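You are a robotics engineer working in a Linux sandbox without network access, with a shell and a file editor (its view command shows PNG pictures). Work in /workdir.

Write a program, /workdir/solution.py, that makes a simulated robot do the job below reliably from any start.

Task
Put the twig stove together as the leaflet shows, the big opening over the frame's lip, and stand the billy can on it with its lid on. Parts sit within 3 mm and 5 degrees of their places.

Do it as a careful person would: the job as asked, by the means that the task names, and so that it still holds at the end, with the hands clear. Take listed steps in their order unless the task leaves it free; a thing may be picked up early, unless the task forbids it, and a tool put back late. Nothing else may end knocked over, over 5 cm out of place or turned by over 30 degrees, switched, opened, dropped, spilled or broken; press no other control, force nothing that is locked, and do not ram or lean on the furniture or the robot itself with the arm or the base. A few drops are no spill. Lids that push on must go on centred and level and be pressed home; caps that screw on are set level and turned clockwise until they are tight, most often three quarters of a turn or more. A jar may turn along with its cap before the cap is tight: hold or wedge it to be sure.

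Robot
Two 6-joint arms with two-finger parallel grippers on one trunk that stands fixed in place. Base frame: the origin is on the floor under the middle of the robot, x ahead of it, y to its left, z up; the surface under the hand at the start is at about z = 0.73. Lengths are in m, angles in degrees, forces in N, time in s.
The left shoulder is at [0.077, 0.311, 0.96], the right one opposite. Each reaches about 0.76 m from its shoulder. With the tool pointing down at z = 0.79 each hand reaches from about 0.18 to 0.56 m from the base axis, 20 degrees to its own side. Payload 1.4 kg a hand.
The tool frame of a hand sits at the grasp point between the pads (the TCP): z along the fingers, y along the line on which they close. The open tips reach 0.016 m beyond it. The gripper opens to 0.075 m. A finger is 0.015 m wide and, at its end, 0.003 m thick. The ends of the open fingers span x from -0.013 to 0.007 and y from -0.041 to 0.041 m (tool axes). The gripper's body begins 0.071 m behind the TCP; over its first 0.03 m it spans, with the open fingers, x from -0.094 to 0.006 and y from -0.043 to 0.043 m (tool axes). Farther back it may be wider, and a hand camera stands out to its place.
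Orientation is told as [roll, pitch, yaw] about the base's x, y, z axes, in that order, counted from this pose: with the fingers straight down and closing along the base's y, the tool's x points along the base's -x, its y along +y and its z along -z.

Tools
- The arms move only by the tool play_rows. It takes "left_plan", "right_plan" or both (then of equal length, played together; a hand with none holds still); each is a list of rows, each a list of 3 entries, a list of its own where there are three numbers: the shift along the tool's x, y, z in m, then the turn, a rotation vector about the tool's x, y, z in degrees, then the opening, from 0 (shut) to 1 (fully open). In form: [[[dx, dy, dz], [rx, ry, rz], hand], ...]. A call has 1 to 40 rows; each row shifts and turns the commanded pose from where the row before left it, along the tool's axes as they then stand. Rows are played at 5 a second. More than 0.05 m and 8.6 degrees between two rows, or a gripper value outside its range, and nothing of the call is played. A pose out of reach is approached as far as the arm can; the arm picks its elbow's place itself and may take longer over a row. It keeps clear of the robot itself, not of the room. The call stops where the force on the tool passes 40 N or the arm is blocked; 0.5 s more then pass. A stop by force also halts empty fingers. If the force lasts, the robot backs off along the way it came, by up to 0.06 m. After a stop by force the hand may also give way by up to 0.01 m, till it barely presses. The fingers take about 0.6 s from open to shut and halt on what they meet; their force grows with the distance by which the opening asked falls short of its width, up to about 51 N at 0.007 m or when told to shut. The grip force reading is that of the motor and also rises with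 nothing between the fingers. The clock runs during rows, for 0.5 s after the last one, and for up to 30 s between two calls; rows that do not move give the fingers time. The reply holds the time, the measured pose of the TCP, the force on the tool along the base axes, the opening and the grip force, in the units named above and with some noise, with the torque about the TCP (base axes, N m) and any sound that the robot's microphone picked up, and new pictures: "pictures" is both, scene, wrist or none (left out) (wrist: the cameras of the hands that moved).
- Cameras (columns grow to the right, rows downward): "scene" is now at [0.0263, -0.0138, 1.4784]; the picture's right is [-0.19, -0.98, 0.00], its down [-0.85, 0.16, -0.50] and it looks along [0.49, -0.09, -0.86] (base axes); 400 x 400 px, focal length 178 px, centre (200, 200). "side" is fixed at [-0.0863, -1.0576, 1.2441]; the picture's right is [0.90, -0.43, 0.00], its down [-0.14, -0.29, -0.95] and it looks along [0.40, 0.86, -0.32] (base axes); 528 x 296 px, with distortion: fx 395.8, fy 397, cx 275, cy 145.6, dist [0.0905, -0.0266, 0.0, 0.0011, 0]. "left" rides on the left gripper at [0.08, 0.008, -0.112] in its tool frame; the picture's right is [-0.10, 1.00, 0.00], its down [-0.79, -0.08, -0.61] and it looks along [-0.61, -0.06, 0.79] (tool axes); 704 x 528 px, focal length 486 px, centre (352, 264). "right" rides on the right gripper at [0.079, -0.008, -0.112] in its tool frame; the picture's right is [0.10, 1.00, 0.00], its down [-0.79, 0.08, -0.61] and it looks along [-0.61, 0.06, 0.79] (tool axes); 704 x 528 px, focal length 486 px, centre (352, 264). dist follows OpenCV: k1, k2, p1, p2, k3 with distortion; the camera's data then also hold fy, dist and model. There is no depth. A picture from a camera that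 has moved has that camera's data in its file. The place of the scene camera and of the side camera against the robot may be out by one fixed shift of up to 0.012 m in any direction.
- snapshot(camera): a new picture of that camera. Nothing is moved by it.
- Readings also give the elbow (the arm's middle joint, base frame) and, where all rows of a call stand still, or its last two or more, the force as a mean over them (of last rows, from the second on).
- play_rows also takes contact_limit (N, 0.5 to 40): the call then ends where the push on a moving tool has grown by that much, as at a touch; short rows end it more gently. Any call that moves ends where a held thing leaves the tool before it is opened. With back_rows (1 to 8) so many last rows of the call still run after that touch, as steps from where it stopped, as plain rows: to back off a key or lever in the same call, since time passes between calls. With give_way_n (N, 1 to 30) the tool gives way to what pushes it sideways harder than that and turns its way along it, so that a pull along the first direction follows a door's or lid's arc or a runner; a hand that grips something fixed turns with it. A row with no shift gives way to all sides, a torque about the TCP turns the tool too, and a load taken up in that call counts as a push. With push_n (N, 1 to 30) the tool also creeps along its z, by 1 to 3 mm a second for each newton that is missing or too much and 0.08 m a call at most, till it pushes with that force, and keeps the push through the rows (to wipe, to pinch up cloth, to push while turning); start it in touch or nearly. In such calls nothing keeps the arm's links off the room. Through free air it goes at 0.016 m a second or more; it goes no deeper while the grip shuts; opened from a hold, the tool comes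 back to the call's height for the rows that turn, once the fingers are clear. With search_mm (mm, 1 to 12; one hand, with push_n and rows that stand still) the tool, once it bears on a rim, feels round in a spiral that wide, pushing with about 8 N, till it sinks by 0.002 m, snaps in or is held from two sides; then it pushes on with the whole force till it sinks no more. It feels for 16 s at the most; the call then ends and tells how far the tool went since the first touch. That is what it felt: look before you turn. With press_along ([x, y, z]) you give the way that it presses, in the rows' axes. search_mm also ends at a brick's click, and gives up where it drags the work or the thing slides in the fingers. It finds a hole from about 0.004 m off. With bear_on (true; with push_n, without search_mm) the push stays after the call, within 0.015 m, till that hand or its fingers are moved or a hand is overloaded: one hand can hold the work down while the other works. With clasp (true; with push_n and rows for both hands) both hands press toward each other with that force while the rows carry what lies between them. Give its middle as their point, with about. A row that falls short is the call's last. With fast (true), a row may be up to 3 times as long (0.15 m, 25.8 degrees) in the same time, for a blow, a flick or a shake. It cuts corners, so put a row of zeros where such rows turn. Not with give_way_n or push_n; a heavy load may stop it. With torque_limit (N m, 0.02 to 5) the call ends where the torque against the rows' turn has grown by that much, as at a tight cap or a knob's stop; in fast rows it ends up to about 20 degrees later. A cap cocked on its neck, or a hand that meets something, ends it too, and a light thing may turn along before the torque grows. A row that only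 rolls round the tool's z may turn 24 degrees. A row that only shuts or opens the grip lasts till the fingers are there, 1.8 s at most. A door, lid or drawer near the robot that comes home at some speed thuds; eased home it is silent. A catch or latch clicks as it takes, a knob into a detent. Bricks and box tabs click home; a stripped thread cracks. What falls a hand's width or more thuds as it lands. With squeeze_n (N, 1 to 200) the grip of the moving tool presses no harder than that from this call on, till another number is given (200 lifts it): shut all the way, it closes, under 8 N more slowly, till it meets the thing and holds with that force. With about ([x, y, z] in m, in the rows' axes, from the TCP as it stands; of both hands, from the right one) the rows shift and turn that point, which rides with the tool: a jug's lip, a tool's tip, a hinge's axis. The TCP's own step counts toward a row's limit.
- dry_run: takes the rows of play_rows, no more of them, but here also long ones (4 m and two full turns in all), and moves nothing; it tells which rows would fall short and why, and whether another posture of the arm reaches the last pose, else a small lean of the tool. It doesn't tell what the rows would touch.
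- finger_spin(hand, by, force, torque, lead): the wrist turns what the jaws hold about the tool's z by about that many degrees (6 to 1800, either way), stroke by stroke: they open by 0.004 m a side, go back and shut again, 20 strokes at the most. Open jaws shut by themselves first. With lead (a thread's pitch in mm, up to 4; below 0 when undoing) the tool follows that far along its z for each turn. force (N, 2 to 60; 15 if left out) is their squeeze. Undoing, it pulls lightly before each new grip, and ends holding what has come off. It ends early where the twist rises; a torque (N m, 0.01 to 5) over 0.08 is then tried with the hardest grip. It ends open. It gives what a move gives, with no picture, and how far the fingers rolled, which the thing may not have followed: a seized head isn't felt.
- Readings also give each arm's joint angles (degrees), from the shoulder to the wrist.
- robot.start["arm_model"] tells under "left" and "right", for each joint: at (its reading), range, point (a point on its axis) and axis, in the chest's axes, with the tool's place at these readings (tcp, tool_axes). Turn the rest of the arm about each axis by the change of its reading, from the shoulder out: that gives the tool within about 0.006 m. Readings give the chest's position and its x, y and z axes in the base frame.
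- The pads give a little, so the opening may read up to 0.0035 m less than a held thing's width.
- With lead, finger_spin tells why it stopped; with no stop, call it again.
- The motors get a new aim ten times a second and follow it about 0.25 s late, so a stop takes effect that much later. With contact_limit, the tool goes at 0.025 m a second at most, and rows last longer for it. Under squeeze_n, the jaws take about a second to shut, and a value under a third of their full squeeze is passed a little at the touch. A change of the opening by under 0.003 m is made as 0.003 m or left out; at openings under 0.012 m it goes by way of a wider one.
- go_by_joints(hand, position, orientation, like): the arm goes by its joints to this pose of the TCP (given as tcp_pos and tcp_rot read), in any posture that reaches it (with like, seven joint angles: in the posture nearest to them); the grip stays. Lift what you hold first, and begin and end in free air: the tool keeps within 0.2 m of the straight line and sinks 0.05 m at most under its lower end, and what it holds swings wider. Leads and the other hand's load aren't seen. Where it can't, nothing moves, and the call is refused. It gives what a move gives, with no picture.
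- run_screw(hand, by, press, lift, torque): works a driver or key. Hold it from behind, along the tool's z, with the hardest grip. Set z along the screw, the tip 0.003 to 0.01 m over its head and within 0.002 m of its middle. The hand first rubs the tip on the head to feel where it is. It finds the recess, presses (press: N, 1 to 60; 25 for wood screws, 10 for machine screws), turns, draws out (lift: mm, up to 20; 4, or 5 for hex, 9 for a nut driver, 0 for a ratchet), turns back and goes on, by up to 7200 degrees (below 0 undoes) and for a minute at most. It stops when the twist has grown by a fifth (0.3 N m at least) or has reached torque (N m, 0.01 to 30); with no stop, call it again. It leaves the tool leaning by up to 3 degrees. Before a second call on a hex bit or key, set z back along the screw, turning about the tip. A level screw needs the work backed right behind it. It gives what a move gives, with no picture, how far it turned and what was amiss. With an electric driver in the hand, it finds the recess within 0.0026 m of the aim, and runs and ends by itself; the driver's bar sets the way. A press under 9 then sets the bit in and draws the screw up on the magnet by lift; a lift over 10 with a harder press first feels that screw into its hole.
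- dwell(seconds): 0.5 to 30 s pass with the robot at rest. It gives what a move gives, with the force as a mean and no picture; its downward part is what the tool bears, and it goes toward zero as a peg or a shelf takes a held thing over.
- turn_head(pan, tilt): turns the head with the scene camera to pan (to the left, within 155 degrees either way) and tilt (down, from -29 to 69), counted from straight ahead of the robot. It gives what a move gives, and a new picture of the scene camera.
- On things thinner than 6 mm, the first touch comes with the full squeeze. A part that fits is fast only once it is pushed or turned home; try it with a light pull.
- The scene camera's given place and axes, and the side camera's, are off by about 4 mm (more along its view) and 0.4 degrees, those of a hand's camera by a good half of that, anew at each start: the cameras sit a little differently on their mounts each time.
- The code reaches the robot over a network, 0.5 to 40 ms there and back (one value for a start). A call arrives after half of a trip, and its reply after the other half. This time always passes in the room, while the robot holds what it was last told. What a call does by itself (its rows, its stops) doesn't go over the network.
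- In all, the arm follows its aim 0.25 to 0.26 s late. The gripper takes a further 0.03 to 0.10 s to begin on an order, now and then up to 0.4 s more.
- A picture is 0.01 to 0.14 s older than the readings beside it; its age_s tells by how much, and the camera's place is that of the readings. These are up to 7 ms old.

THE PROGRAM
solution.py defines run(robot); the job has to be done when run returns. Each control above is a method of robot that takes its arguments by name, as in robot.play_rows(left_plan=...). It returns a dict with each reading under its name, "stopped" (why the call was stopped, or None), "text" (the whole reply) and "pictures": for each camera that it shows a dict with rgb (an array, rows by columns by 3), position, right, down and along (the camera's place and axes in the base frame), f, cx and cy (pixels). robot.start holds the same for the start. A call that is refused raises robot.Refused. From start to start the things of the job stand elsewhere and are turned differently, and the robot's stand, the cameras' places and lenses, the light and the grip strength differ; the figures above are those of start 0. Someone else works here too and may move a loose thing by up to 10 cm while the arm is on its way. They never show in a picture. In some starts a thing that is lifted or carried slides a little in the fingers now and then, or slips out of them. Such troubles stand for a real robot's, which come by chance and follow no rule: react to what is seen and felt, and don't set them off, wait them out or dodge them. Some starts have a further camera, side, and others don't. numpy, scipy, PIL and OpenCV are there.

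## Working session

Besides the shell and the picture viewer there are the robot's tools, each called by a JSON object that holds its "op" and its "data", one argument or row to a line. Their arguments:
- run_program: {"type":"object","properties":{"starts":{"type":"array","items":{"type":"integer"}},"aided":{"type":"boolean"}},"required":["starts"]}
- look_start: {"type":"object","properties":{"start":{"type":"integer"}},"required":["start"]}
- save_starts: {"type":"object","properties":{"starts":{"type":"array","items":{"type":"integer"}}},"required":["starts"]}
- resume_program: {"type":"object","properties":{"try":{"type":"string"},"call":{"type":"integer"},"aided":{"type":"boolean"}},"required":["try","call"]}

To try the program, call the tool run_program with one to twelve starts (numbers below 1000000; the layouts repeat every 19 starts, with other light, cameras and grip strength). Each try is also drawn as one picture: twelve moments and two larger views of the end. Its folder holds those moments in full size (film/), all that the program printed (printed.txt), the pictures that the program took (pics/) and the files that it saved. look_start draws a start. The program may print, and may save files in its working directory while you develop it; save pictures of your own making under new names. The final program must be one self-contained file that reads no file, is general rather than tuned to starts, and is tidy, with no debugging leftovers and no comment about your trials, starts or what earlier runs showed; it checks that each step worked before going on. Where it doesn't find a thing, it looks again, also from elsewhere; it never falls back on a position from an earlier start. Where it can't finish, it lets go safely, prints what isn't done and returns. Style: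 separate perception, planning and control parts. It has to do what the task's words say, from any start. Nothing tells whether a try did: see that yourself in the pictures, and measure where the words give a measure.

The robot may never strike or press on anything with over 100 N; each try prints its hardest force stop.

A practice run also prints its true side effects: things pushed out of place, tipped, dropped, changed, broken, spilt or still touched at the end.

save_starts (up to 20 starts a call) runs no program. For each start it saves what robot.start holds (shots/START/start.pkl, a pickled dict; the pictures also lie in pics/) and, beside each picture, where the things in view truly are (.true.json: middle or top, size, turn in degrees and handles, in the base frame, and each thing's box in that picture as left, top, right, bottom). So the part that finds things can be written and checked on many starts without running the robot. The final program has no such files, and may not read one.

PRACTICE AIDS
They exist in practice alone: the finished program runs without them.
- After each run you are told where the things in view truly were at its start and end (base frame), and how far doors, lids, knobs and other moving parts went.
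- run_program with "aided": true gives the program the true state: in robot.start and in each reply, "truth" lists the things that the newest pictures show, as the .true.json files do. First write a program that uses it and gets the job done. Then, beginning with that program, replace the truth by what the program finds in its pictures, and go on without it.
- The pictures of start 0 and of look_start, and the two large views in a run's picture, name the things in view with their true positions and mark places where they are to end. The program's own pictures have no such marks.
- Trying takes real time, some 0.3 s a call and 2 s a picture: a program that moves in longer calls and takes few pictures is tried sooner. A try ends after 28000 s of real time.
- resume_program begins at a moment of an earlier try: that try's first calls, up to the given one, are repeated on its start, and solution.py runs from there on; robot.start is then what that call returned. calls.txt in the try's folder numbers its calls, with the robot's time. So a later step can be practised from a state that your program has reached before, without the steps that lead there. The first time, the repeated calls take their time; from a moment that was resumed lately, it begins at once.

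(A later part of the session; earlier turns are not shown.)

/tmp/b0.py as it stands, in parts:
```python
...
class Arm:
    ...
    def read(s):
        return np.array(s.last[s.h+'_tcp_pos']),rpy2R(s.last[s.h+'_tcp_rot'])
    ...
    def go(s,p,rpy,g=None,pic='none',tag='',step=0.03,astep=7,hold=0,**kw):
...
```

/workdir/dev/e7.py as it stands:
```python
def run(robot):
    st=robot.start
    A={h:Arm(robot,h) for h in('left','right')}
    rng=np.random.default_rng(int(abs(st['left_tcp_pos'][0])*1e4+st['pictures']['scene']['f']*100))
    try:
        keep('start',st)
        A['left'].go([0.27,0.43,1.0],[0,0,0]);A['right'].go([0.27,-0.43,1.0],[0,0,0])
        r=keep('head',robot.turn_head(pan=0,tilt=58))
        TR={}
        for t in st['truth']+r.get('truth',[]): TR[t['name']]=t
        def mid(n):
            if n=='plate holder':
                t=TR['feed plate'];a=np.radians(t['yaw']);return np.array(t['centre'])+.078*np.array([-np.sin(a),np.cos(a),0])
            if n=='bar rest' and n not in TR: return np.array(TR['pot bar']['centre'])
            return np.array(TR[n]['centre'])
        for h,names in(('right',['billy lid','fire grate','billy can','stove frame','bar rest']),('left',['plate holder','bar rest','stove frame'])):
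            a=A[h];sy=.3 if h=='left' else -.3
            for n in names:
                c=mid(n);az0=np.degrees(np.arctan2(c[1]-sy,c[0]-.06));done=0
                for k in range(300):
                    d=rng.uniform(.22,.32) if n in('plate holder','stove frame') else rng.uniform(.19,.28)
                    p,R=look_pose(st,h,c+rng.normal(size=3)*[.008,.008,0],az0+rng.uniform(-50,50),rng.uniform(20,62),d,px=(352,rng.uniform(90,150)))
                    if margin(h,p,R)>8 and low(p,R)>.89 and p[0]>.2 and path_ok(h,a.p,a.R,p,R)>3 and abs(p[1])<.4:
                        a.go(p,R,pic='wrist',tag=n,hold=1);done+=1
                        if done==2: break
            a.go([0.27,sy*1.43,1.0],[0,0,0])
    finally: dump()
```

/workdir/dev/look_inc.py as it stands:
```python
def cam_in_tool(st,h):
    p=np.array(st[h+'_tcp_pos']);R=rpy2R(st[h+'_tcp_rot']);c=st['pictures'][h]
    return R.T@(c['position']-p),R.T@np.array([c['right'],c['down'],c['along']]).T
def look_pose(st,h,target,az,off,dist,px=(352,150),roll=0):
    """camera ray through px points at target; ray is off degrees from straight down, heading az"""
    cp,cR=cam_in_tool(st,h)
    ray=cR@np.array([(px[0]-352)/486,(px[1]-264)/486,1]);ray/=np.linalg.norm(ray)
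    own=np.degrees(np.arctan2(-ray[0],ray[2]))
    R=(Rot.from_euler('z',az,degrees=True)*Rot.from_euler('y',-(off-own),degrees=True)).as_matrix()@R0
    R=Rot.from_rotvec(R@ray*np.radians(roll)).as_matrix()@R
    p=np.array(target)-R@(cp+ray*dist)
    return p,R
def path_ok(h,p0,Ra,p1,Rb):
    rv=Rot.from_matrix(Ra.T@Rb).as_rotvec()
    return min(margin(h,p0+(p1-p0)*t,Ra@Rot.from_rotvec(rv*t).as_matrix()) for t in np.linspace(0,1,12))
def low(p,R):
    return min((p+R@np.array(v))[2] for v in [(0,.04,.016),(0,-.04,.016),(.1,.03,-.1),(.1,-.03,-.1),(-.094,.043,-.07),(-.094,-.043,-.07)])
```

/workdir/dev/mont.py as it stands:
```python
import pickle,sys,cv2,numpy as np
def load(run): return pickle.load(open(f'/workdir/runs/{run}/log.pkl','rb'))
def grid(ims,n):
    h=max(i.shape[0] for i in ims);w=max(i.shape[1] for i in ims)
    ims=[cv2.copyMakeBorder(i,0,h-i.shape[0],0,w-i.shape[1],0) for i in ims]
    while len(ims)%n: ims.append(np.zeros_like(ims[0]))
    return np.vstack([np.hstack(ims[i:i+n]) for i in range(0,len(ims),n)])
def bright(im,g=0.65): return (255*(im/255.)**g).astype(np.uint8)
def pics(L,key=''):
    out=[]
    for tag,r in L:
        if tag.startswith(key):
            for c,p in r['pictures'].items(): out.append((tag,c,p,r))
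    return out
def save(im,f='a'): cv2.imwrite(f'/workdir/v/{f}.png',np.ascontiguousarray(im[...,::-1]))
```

{"op": "run_program", "data": {
  "starts": [19,20,21,22,23,24,25,26,27,28],
  "aided": true
}}

```text
start 19: the program ran to its end; ended at 31 s after 13 calls; force stops 0; side effects: none; picture: runs/009_start19/film.png
truly, at the start (base frame, m): stove frame middle [0.543, -0.038, 0.78], turned -68.0 degrees; fire grate middle [0.346, -0.157, 0.749], turned -138.0 degrees; feed plate middle [0.433, 0.131, 0.786], turned -72.0 degrees; vent plate middle [0.48, 0.147, 0.786], turned -72.0 degrees; vent plate middle [0.528, 0.162, 0.786], turned -72.0 degrees; vent plate middle [0.575, 0.178, 0.786], turned -72.0 degrees; pot bar middle [0.3, 0.054, 0.747], turned -101.0 degrees; pot bar middle [0.341, 0.046, 0.747], turned -101.0 degrees; billy can middle [0.528, -0.247, 0.764], turned -173.0 degrees; billy lid middle [0.383, -0.311, 0.745], turned -171.0 degrees; flower head middle [0.307, 0.475, 0.738], turned -86.0 degrees; flower head middle [0.307, 0.41, 0.738], turned -95.0 degrees; flower head middle [0.37, 0.475, 0.738], turned 93.0 degrees; flower head middle [0.37, 0.41, 0.738], turned -86.0 degrees; bar rest middle [0.32, 0.05, 0.738], turned -101.0 degrees; flower head middle [0.433, 0.475, 0.738], turned -95.0 degrees
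truly, at the end (base frame, m): stove frame middle [0.543, -0.038, 0.78], turned -68.0 degrees; fire grate middle [0.346, -0.157, 0.749], turned -138.0 degrees; feed plate middle [0.433, 0.131, 0.786], turned -72.0 degrees; vent plate middle [0.48, 0.147, 0.786], turned -72.0 degrees; vent plate middle [0.528, 0.162, 0.786], turned -72.0 degrees; vent plate middle [0.575, 0.178, 0.786], turned -72.0 degrees; pot bar middle [0.3, 0.054, 0.747], turned -101.0 degrees; pot bar middle [0.341, 0.046, 0.747], turned -101.0 degrees; billy can middle [0.528, -0.247, 0.764], turned -173.0 degrees; billy lid middle [0.383, -0.311, 0.745], turned -171.0 degrees; flower head middle [0.307, 0.41, 0.738], turned -95.0 degrees; flower head middle [0.307, 0.475, 0.738], turned -86.0 degrees; flower head middle [0.37, 0.41, 0.738], turned -86.0 degrees; flower head middle [0.37, 0.475, 0.738], turned 93.0 degrees; flower head middle [0.433, 0.41, 0.738], turned 93.0 degrees; flower head middle [0.433, 0.475, 0.738], turned -95.0 degrees

start 20: the program ran to its end; ended at 31 s after 13 calls; force stops 0; side effects: none; picture: runs/009_start20/film.png
truly, at the start (base frame, m): stove frame middle [0.602, -0.042, 0.78], turned -71.0 degrees; fire grate middle [0.372, -0.22, 0.749], turned -97.0 degrees; feed plate middle [0.381, 0.174, 0.786], turned -106.0 degrees; vent plate middle [0.429, 0.161, 0.786], turned -106.0 degrees; vent plate middle [0.477, 0.147, 0.786], turned -106.0 degrees; vent plate middle [0.525, 0.134, 0.786], turned -106.0 degrees; pot bar middle [0.365, -0.094, 0.747], turned -58.0 degrees; pot bar middle [0.4, -0.072, 0.747], turned -58.0 degrees; billy can middle [0.541, -0.258, 0.764], turned 110.0 degrees; billy lid middle [0.365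, -0.361, 0.745], turned -128.0 degrees; flower head middle [0.357, 0.425, 0.738], turned -86.0 degrees; bar rest middle [0.383, -0.083, 0.738], turned -58.0 degrees; flower head middle [0.357, 0.36, 0.738], turned -95.0 degrees; flower head middle [0.42, 0.425, 0.738], turned 93.0 degrees; flower head middle [0.42, 0.36, 0.738], turned -86.0 degrees; cell tray middle [0.405, 0.565, 0.739], turned -92.0 degrees
truly, at the end (base frame, m): stove frame middle [0.602, -0.042, 0.78], turned -71.0 degrees; fire grate middle [0.372, -0.22, 0.749], turned -97.0 degrees; feed plate middle [0.381, 0.174, 0.786], turned -106.0 degrees; vent plate middle [0.429, 0.161, 0.786], turned -106.0 degrees; vent plate middle [0.477, 0.147, 0.786], turned -106.0 degrees; vent plate middle [0.525, 0.134, 0.786], turned -106.0 degrees; pot bar middle [0.365, -0.094, 0.747], turned -58.0 degrees; pot bar middle [0.4, -0.072, 0.747], turned -58.0 degrees; billy can middle [0.541, -0.258, 0.764], turned 110.0 degrees; billy lid middle [0.365, -0.361, 0.745], turned -128.0 degrees; flower head middle [0.357, 0.425, 0.738], turned -86.0 degrees; flower head middle [0.357, 0.36, 0.738], turned -95.0 degrees; flower head middle [0.42, 0.36, 0.738], turned -86.0 degrees; cell tray middle [0.405, 0.565, 0.739], turned -92.0 degrees; drier end middle [0.592, 0.398, 0.828], turned 90.0 degrees; drier end middle [0.592, 0.342, 0.828], turned -90.0 degrees

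start 21: the program ran to its end; ended at 31 s after 13 calls; force stops 0; side effects: none; picture: runs/009_start21/film.png
truly, at the start (base frame, m): stove frame middle [0.602, 0.02, 0.78], turned -77.0 degrees; fire grate middle [0.387, -0.097, 0.749], turned -93.0 degrees; feed plate middle [0.483, 0.241, 0.786], turned -76.0 degrees; vent plate middle [0.531, 0.253, 0.786], turned -76.0 degrees; vent plate middle [0.58, 0.265, 0.786], turned -76.0 degrees; vent plate middle [0.629, 0.277, 0.786], turned -76.0 degrees; pot bar middle [0.362, 0.162, 0.747], turned -89.0 degrees; pot bar middle [0.404, 0.163, 0.747], turned -89.0 degrees; billy can middle [0.521, -0.181, 0.764], turned 103.0 degrees; billy lid middle [0.368, -0.251, 0.745], turned -112.0 degrees; bar rest middle [0.383, 0.162, 0.738], turned -89.0 degrees; plate holder middle [0.558, 0.26, 0.741], turned -76.0 degrees; flower head middle [0.357, 0.46, 0.738], turned -95.0 degrees; flower head middle [0.42, 0.46, 0.738], turned -86.0 degrees; flower head middle [0.483, 0.46, 0.738], turned 93.0 degrees; drier end middle [0.592, 0.442, 0.828], turned -90.0 degrees
truly, at the end (base frame, m): stove frame middle [0.602, 0.02, 0.78], turned -77.0 degrees; fire grate middle [0.387, -0.097, 0.749], turned -93.0 degrees; feed plate middle [0.483, 0.241, 0.786], turned -76.0 degrees; vent plate middle [0.531, 0.253, 0.786], turned -76.0 degrees; vent plate middle [0.58, 0.265, 0.786], turned -76.0 degrees; vent plate middle [0.629, 0.277, 0.786], turned -76.0 degrees; pot bar middle [0.362, 0.162, 0.747], turned -89.0 degrees; pot bar middle [0.404, 0.163, 0.747], turned -89.0 degrees; billy can middle [0.521, -0.181, 0.764], turned 103.0 degrees; billy lid middle [0.368, -0.251, 0.745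], turned -112.0 degrees; flower head middle [0.357, 0.46, 0.738], turned -95.0 degrees; flower head middle [0.42, 0.46, 0.738], turned -86.0 degrees; flower head middle [0.42, 0.525, 0.738], turned 93.0 degrees; flower head middle [0.483, 0.46, 0.738], turned 93.0 degrees; flower head middle [0.483, 0.525, 0.738], turned -95.0 degrees; drier end middle [0.592, 0.442, 0.828], turned -90.0 degrees

start 22: the program ran to its end; ended at 29 s after 11 calls; force stops 0; side effects: none; picture: runs/009_start22/film.png
truly, at the start (base frame, m): stove frame middle [0.527, 0.087, 0.78], turned -88.0 degrees; fire grate middle [0.358, -0.127, 0.749], turned 48.0 degrees; feed plate middle [0.407, 0.263, 0.786], turned -101.0 degrees; vent plate middle [0.456, 0.254, 0.786], turned -101.0 degrees; vent plate middle [0.505, 0.245, 0.786], turned -101.0 degrees; vent plate middle [0.554, 0.236, 0.786], turned -101.0 degrees; pot bar middle [0.358, 0.068, 0.747], turned -64.0 degrees; pot bar middle [0.396, 0.086, 0.747], turned -64.0 degrees; billy can middle [0.568, -0.109, 0.764], turned 76.0 degrees; billy lid middle [0.371, -0.281, 0.745], turned 174.0 degrees; plate holder middle [0.483, 0.249, 0.741], turned -101.0 degrees; bar rest middle [0.377, 0.077, 0.738], turned -64.0 degrees; flower head middle [0.307, 0.46, 0.738], turned -95.0 degrees; flower head middle [0.37, 0.46, 0.738], turned -86.0 degrees; drier end middle [0.542, 0.442, 0.828], turned -90.0 degrees; flower head middle [0.433, 0.46, 0.738], turned 93.0 degrees
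truly, at the end (base frame, m): stove frame middle [0.527, 0.087, 0.78], turned -88.0 degrees; fire grate middle [0.358, -0.127, 0.749], turned 48.0 degrees; feed plate middle [0.407, 0.263, 0.786], turned -101.0 degrees; vent plate middle [0.456, 0.254, 0.786], turned -101.0 degrees; vent plate middle [0.505, 0.245, 0.786], turned -101.0 degrees; vent plate middle [0.554, 0.236, 0.786], turned -101.0 degrees; pot bar middle [0.358, 0.068, 0.747], turned -64.0 degrees; pot bar middle [0.396, 0.086, 0.747], turned -64.0 degrees; billy can middle [0.568, -0.109, 0.764], turned 76.0 degrees; billy lid middle [0.371, -0.281, 0.745], turned 174.0 degrees; flower head middle [0.307, 0.46, 0.738], turned -95.0 degrees; flower head middle [0.307, 0.525, 0.738], turned -86.0 degrees; flower head middle [0.37, 0.46, 0.738], turned -86.0 degrees; flower head middle [0.37, 0.525, 0.738], turned 93.0 degrees; flower head middle [0.433, 0.46, 0.738], turned 93.0 degrees; flower head middle [0.433, 0.525, 0.738], turned -95.0 degrees

start 23: the program ran to its end; ended at 33 s after 13 calls; force stops 0; side effects: none; picture: runs/009_start23/film.png
truly, at the start (base frame, m): stove frame middle [0.517, 0.102, 0.78], turned 98.0 degrees; fire grate middle [0.351, -0.074, 0.749], turned 7.0 degrees; feed plate middle [0.469, 0.298, 0.786], turned -80.0 degrees; vent plate middle [0.518, 0.306, 0.786], turned -80.0 degrees; vent plate middle [0.567, 0.315, 0.786], turned -80.0 degrees; vent plate middle [0.616, 0.323, 0.786], turned -80.0 degrees; pot bar middle [0.313, 0.094, 0.747], turned -112.0 degrees; pot bar middle [0.352, 0.078, 0.747], turned -112.0 degrees; billy can middle [0.572, -0.128, 0.764], turned 106.0 degrees; billy lid middle [0.344, -0.207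, 0.745], turned -93.0 degrees; bar rest middle [0.332, 0.086, 0.738], turned -112.0 degrees; plate holder middle [0.545, 0.311, 0.741], turned -80.0 degrees; flower head middle [0.307, 0.51, 0.738], turned -95.0 degrees; flower head middle [0.37, 0.51, 0.738], turned -86.0 degrees; drier end middle [0.542, 0.492, 0.828], turned -90.0 degrees; flower head middle [0.433, 0.51, 0.738], turned 93.0 degrees
truly, at the end (base frame, m): stove frame middle [0.517, 0.102, 0.78], turned 98.0 degrees; fire grate middle [0.351, -0.074, 0.749], turned 7.0 degrees; feed plate middle [0.469, 0.298, 0.786], turned -80.0 degrees; vent plate middle [0.518, 0.306, 0.786], turned -80.0 degrees; vent plate middle [0.567, 0.315, 0.786], turned -80.0 degrees; vent plate middle [0.616, 0.323, 0.786], turned -80.0 degrees; pot bar middle [0.313, 0.094, 0.747], turned -112.0 degrees; pot bar middle [0.352, 0.078, 0.747], turned -112.0 degrees; billy can middle [0.572, -0.128, 0.764], turned 106.0 degrees; billy lid middle [0.344, -0.207, 0.745], turned -93.0 degrees; flower head middle [0.307, 0.51, 0.738], turned -95.0 degrees; flower head middle [0.37, 0.51, 0.738], turned -86.0 degrees; flower head middle [0.307, 0.575, 0.738], turned -86.0 degrees; flower head middle [0.37, 0.575, 0.738], turned 93.0 degrees; flower head middle [0.433, 0.51, 0.738], turned 93.0 degrees; drier end middle [0.542, 0.492, 0.828], turned -90.0 degrees

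start 24: the program ran to its end; ended at 26 s after 13 calls; force stops 0; side effects: none; picture: runs/009_start24/film.png
truly, at the start (base frame, m): stove frame middle [0.578, -0.038, 0.78], turned 129.0 degrees; fire grate middle [0.401, -0.109, 0.749], turned -88.0 degrees; feed plate middle [0.481, 0.231, 0.786], turned -80.0 degrees; vent plate middle [0.53, 0.24, 0.786], turned -80.0 degrees; vent plate middle [0.579, 0.249, 0.786], turned -80.0 degrees; vent plate middle [0.629, 0.258, 0.786], turned -80.0 degrees; pot bar middle [0.349, 0.046, 0.747], turned -96.0 degrees; pot bar middle [0.391, 0.042, 0.747], turned -96.0 degrees; billy can middle [0.554, -0.241, 0.764], turned -106.0 degrees; billy lid middle [0.406, -0.257, 0.745], turned 93.0 degrees; flower head middle [0.357, 0.46, 0.738], turned -95.0 degrees; flower head middle [0.357, 0.525, 0.738], turned -86.0 degrees; flower head middle [0.42, 0.46, 0.738], turned -86.0 degrees; flower head middle [0.42, 0.525, 0.738], turned 93.0 degrees; flower head middle [0.483, 0.46, 0.738], turned 93.0 degrees; flower head middle [0.483, 0.525, 0.738], turned -95.0 degrees
truly, at the end (base frame, m): stove frame middle [0.578, -0.038, 0.78], turned 129.0 degrees; fire grate middle [0.401, -0.109, 0.749], turned -88.0 degrees; feed plate middle [0.481, 0.231, 0.786], turned -80.0 degrees; vent plate middle [0.53, 0.24, 0.786], turned -80.0 degrees; vent plate middle [0.579, 0.249, 0.786], turned -80.0 degrees; vent plate middle [0.629, 0.258, 0.786], turned -80.0 degrees; pot bar middle [0.349, 0.046, 0.747], turned -96.0 degrees; pot bar middle [0.391, 0.042, 0.747], turned -96.0 degrees; billy can middle [0.554, -0.241, 0.764], turned -106.0 degrees; billy lid middle [0.406, -0.257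, 0.745], turned 93.0 degrees; flower head middle [0.357, 0.46, 0.738], turned -95.0 degrees; flower head middle [0.357, 0.525, 0.738], turned -86.0 degrees; flower head middle [0.42, 0.46, 0.738], turned -86.0 degrees; flower head middle [0.42, 0.525, 0.738], turned 93.0 degrees; flower head middle [0.483, 0.46, 0.738], turned 93.0 degrees; flower head middle [0.483, 0.525, 0.738], turned -95.0 degrees

start 25: the program ran to its end; ended at 32 s after 13 calls; force stops 0; side effects: none; picture: runs/009_start25/film.png
truly, at the start (base frame, m): stove frame middle [0.532, -0.053, 0.78], turned -80.0 degrees; fire grate middle [0.375, -0.254, 0.749], turned 66.0 degrees; feed plate middle [0.474, 0.194, 0.786], turned -128.0 degrees; vent plate middle [0.513, 0.163, 0.786], turned -128.0 degrees; vent plate middle [0.552, 0.132, 0.786], turned -128.0 degrees; vent plate middle [0.592, 0.102, 0.786], turned -128.0 degrees; pot bar middle [0.354, -0.079, 0.747], turned -79.0 degrees; pot bar middle [0.395, -0.071, 0.747], turned -79.0 degrees; billy can middle [0.511, -0.249, 0.764], turned -91.0 degrees; billy lid middle [0.479, -0.394, 0.745], turned 77.0 degrees; bar rest middle [0.374, -0.075, 0.738], turned -79.0 degrees; flower head middle [0.307, 0.36, 0.738], turned -95.0 degrees; flower head middle [0.37, 0.36, 0.738], turned -86.0 degrees; plate holder middle [0.534, 0.147, 0.741], turned -128.0 degrees; flower head middle [0.433, 0.36, 0.738], turned 93.0 degrees; drier end middle [0.542, 0.342, 0.828], turned -90.0 degrees
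truly, at the end (base frame, m): stove frame middle [0.532, -0.053, 0.78], turned -80.0 degrees; fire grate middle [0.375, -0.254, 0.749], turned 66.0 degrees; feed plate middle [0.474, 0.194, 0.786], turned -128.0 degrees; vent plate middle [0.513, 0.163, 0.786], turned -128.0 degrees; vent plate middle [0.552, 0.132, 0.786], turned -128.0 degrees; vent plate middle [0.592, 0.102, 0.786], turned -128.0 degrees; pot bar middle [0.354, -0.079, 0.747], turned -79.0 degrees; pot bar middle [0.395, -0.071, 0.747], turned -79.0 degrees; billy can middle [0.511, -0.249, 0.764], turned -91.0 degrees; billy lid middle [0.479, -0.394, 0.745], turned 77.0 degrees; flower head middle [0.307, 0.425, 0.738], turned -86.0 degrees; flower head middle [0.307, 0.36, 0.738], turned -95.0 degrees; flower head middle [0.37, 0.425, 0.738], turned 93.0 degrees; flower head middle [0.37, 0.36, 0.738], turned -86.0 degrees; flower head middle [0.433, 0.425, 0.738], turned -95.0 degrees; flower head middle [0.433, 0.36, 0.738], turned 93.0 degrees

start 26: the program ran to its end; ended at 28 s after 12 calls; force stops 0; side effects: none; picture: runs/009_start26/film.png
truly, at the start (base frame, m): stove frame middle [0.528, 0.004, 0.78], turned -145.0 degrees; fire grate middle [0.432, -0.193, 0.749], turned -66.0 degrees; feed plate middle [0.425, 0.196, 0.786], turned -87.0 degrees; vent plate middle [0.475, 0.198, 0.786], turned -87.0 degrees; vent plate middle [0.525, 0.201, 0.786], turned -87.0 degrees; vent plate middle [0.574, 0.203, 0.786], turned -87.0 degrees; pot bar middle [0.305, 0.004, 0.747], turned -79.0 degrees; pot bar middle [0.346, 0.012, 0.747], turned -79.0 degrees; billy can middle [0.589, -0.193, 0.764], turned 174.0 degrees; billy lid middle [0.44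, -0.324, 0.745], turned 5.0 degrees; flower head middle [0.307, 0.475, 0.738], turned -86.0 degrees; flower head middle [0.307, 0.41, 0.738], turned -95.0 degrees; flower head middle [0.37, 0.475, 0.738], turned 93.0 degrees; flower head middle [0.37, 0.41, 0.738], turned -86.0 degrees; cell tray middle [0.355, 0.616, 0.739], turned -92.0 degrees; bar rest middle [0.325, 0.008, 0.738], turned -79.0 degrees
truly, at the end (base frame, m): stove frame middle [0.528, 0.004, 0.78], turned -145.0 degrees; fire grate middle [0.432, -0.193, 0.749], turned -66.0 degrees; feed plate middle [0.425, 0.196, 0.786], turned -87.0 degrees; vent plate middle [0.475, 0.198, 0.786], turned -87.0 degrees; vent plate middle [0.525, 0.201, 0.786], turned -87.0 degrees; vent plate middle [0.574, 0.203, 0.786], turned -87.0 degrees; pot bar middle [0.305, 0.004, 0.747], turned -79.0 degrees; pot bar middle [0.346, 0.012, 0.747], turned -79.0 degrees; billy can middle [0.589, -0.193, 0.764], turned 174.0 degrees; billy lid middle [0.44, -0.324, 0.745], turned 5.0 degrees; flower head middle [0.307, 0.41, 0.738], turned -95.0 degrees; flower head middle [0.307, 0.475, 0.738], turned -86.0 degrees; flower head middle [0.37, 0.41, 0.738], turned -86.0 degrees; flower head middle [0.433, 0.41, 0.738], turned 93.0 degrees; flower head middle [0.433, 0.475, 0.738], turned -95.0 degrees; drier end middle [0.542, 0.448, 0.828], turned 90.0 degrees

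start 27: the program ran to its end; ended at 32 s after 13 calls; force stops 0; side effects: none; picture: runs/009_start27/film.png
truly, at the start (base frame, m): stove frame middle [0.493, 0.111, 0.78], turned -88.0 degrees; fire grate middle [0.361, -0.056, 0.749], turned -21.0 degrees; feed plate middle [0.371, 0.32, 0.786], turned -101.0 degrees; vent plate middle [0.421, 0.311, 0.786], turned -101.0 degrees; vent plate middle [0.47, 0.302, 0.786], turned -101.0 degrees; vent plate middle [0.519, 0.292, 0.786], turned -101.0 degrees; pot bar middle [0.323, 0.147, 0.747], turned -107.0 degrees; pot bar middle [0.363, 0.134, 0.747], turned -107.0 degrees; billy can middle [0.496, -0.14, 0.764], turned 80.0 degrees; billy lid middle [0.359, -0.212, 0.745], turned 77.0 degrees; bar rest middle [0.343, 0.14, 0.738], turned -107.0 degrees; plate holder middle [0.447, 0.306, 0.741], turned -101.0 degrees; flower head middle [0.307, 0.51, 0.738], turned -95.0 degrees; flower head middle [0.433, 0.51, 0.738], turned 93.0 degrees; drier end middle [0.542, 0.492, 0.828], turned -90.0 degrees; flower head middle [0.307, 0.575, 0.738], turned -86.0 degrees
truly, at the end (base frame, m): stove frame middle [0.493, 0.111, 0.78], turned -88.0 degrees; fire grate middle [0.361, -0.056, 0.749], turned -21.0 degrees; feed plate middle [0.371, 0.32, 0.786], turned -101.0 degrees; vent plate middle [0.421, 0.311, 0.786], turned -101.0 degrees; vent plate middle [0.47, 0.302, 0.786], turned -101.0 degrees; vent plate middle [0.519, 0.292, 0.786], turned -101.0 degrees; pot bar middle [0.323, 0.147, 0.747], turned -107.0 degrees; pot bar middle [0.363, 0.134, 0.747], turned -107.0 degrees; billy can middle [0.496, -0.14, 0.764], turned 80.0 degrees; billy lid middle [0.359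, -0.212, 0.745], turned 77.0 degrees; flower head middle [0.307, 0.51, 0.738], turned -95.0 degrees; flower head middle [0.37, 0.51, 0.738], turned -86.0 degrees; flower head middle [0.307, 0.575, 0.738], turned -86.0 degrees; flower head middle [0.37, 0.575, 0.738], turned 93.0 degrees; flower head middle [0.433, 0.51, 0.738], turned 93.0 degrees; drier end middle [0.542, 0.492, 0.828], turned -90.0 degrees

start 28: the program ran to its end; ended at 30 s after 13 calls; force stops 0; side effects: none; picture: runs/009_start28/film.png
truly, at the start (base frame, m): stove frame middle [0.499, -0.004, 0.78], turned -87.0 degrees; fire grate middle [0.356, -0.158, 0.749], turned 22.0 degrees; feed plate middle [0.408, 0.182, 0.786], turned -81.0 degrees; vent plate middle [0.458, 0.19, 0.786], turned -81.0 degrees; vent plate middle [0.507, 0.198, 0.786], turned -81.0 degrees; vent plate middle [0.556, 0.205, 0.786], turned -81.0 degrees; pot bar middle [0.305, 0.164, 0.747], turned -96.0 degrees; pot bar middle [0.346, 0.159, 0.747], turned -96.0 degrees; billy can middle [0.524, -0.159, 0.764], turned 18.0 degrees; billy lid middle [0.392, -0.325, 0.745], turned 114.0 degrees; bar rest middle [0.325, 0.162, 0.738], turned -96.0 degrees; plate holder middle [0.484, 0.194, 0.741], turned -81.0 degrees; flower head middle [0.307, 0.46, 0.738], turned -95.0 degrees; flower head middle [0.37, 0.46, 0.738], turned -86.0 degrees; drier end middle [0.542, 0.442, 0.828], turned -90.0 degrees; flower head middle [0.433, 0.46, 0.738], turned 93.0 degrees
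truly, at the end (base frame, m): stove frame middle [0.499, -0.004, 0.78], turned -87.0 degrees; fire grate middle [0.356, -0.158, 0.749], turned 22.0 degrees; feed plate middle [0.408, 0.182, 0.786], turned -81.0 degrees; vent plate middle [0.458, 0.19, 0.786], turned -81.0 degrees; vent plate middle [0.507, 0.198, 0.786], turned -81.0 degrees; vent plate middle [0.556, 0.205, 0.786], turned -81.0 degrees; pot bar middle [0.305, 0.164, 0.747], turned -96.0 degrees; pot bar middle [0.346, 0.159, 0.747], turned -96.0 degrees; billy can middle [0.524, -0.159, 0.764], turned 18.0 degrees; billy lid middle [0.392, -0.325, 0.745], turned 114.0 degrees; flower head middle [0.307, 0.46, 0.738], turned -95.0 degrees; flower head middle [0.37, 0.46, 0.738], turned -86.0 degrees; flower head middle [0.307, 0.525, 0.738], turned -86.0 degrees; flower head middle [0.37, 0.525, 0.738], turned 93.0 degrees; flower head middle [0.433, 0.525, 0.738], turned -95.0 degrees; drier end middle [0.542, 0.442, 0.828], turned -90.0 degrees
```

```bash
cd /workdir/dev; python3 -c "
from mont import *
ims=[]
for s in range(19,29):
    L=load(f'009_start{s}');p=pics(L,'head')[0][2];k=p['f']/170
    im=cv2.resize(p['rgb'][int(200-70*k):int(200+60*k),int(200-110*k):int(200+110*k)],(660,390),interpolation=cv2.INTER_CUBIC);ims.append(im)
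save(grid(ims[:9],3))
"
```

```text
(no output)
```

View /workdir/v/a.png

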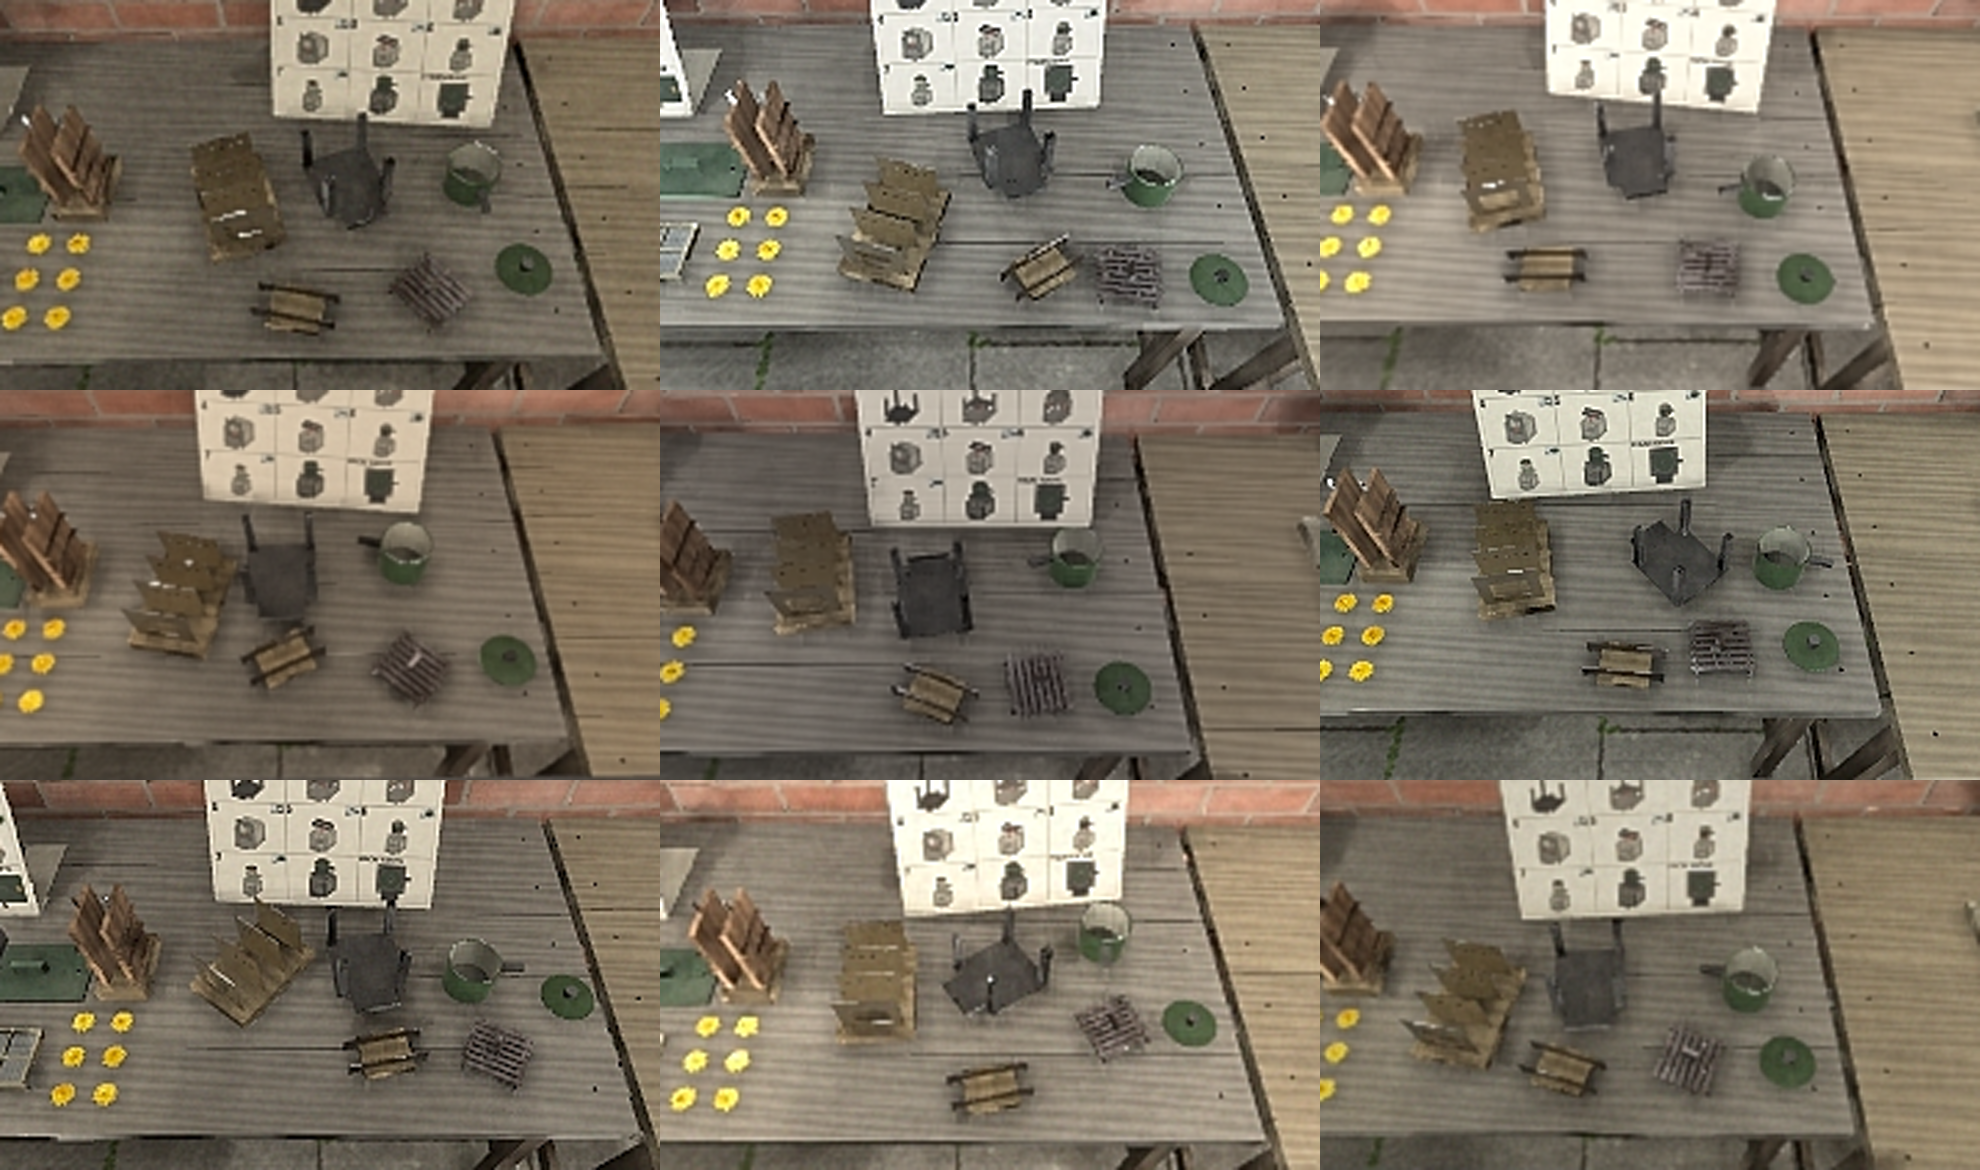

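```bash
cd /workdir/dev; python3 -c "
from mont import *
ims=[]
for key,n in(('bar rest',4),('billy can',4),('billy lid',2)):
  c=[]
  for s in range(19,29):
    for t,h,p,r in pics(load(f'009_start{s}'),key): c.append((p['position'][2],s,p))
  c.sort(key=lambda x:x[0])
  for z,s,p in c[:n]:
    print(key,s,z);ims.append(cv2.resize(bright(p['rgb'])[:260,170:540][::-1,::-1],None,fx=1.35,fy=1.35,interpolation=cv2.INTER_CUBIC))
save(grid(ims,4))
"
```

```text
billy can 20 0.9888
billy can 23 0.9921
billy can 28 0.9921
billy can 28 0.9978
```

View /workdir/v/a.png

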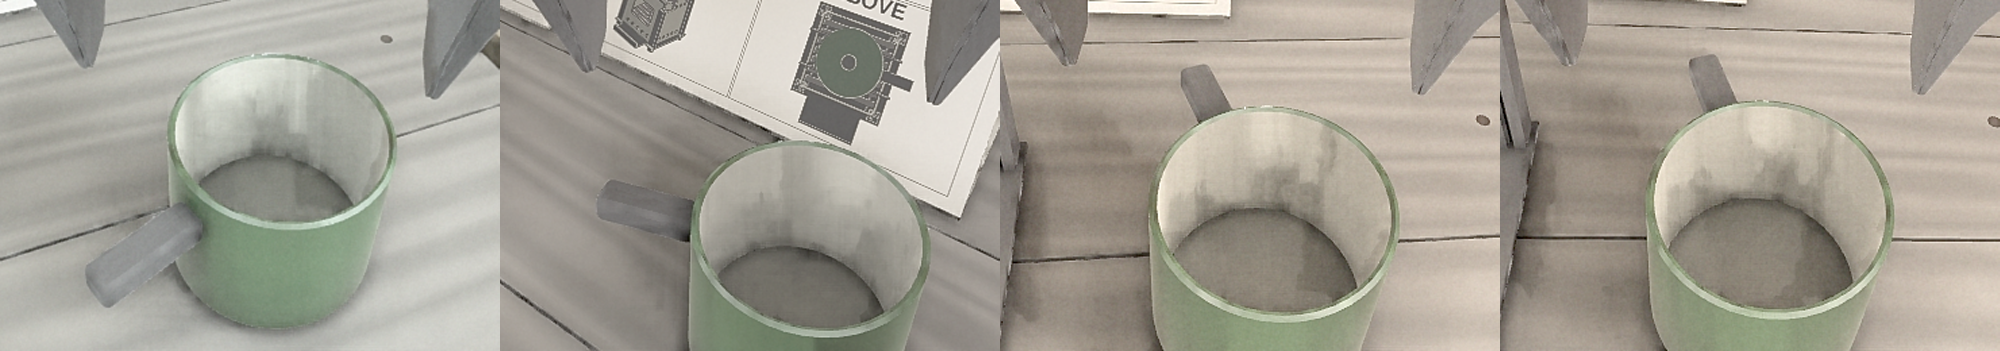

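```bash
cd /workdir/dev; python3 - <<'EOF'
s=open('e7.py').read()
s=s.replace("low(p,R)>.89 and p[0]>.2","low(p,R)>(.87 if n in('plate holder','stove frame','billy can') else .80) and p[0]>.2")
s=s.replace("rng.uniform(20,62)","rng.uniform(8,62)").replace("rng.uniform(-50,50)","rng.uniform(-70,70)").replace("range(300)","range(1000)")
s=s.replace("a.go(p,R,pic='wrist',tag=n,hold=1);done+=1","a.go([p[0],p[1],max(p[2],.9)],R);a.go(p,R,pic='wrist',tag=n,hold=1);a.go([p[0],p[1],max(p[2],.9)],R);done+=1")
s=s.replace("path_ok(h,a.p,a.R,p,R)>3","path_ok(h,a.p,a.R,np.r_[p[:2],max(p[2],.9)],R)>3 and (p[2]>.88 or p[0]<.36)")
open('e7.py','w').write(s)
EOF
cat /tmp/b0.py kin_inc.py look_inc.py e7.py > ../solution.py; python3 -m py_compile ../solution.py
```

```text
(no output)
```

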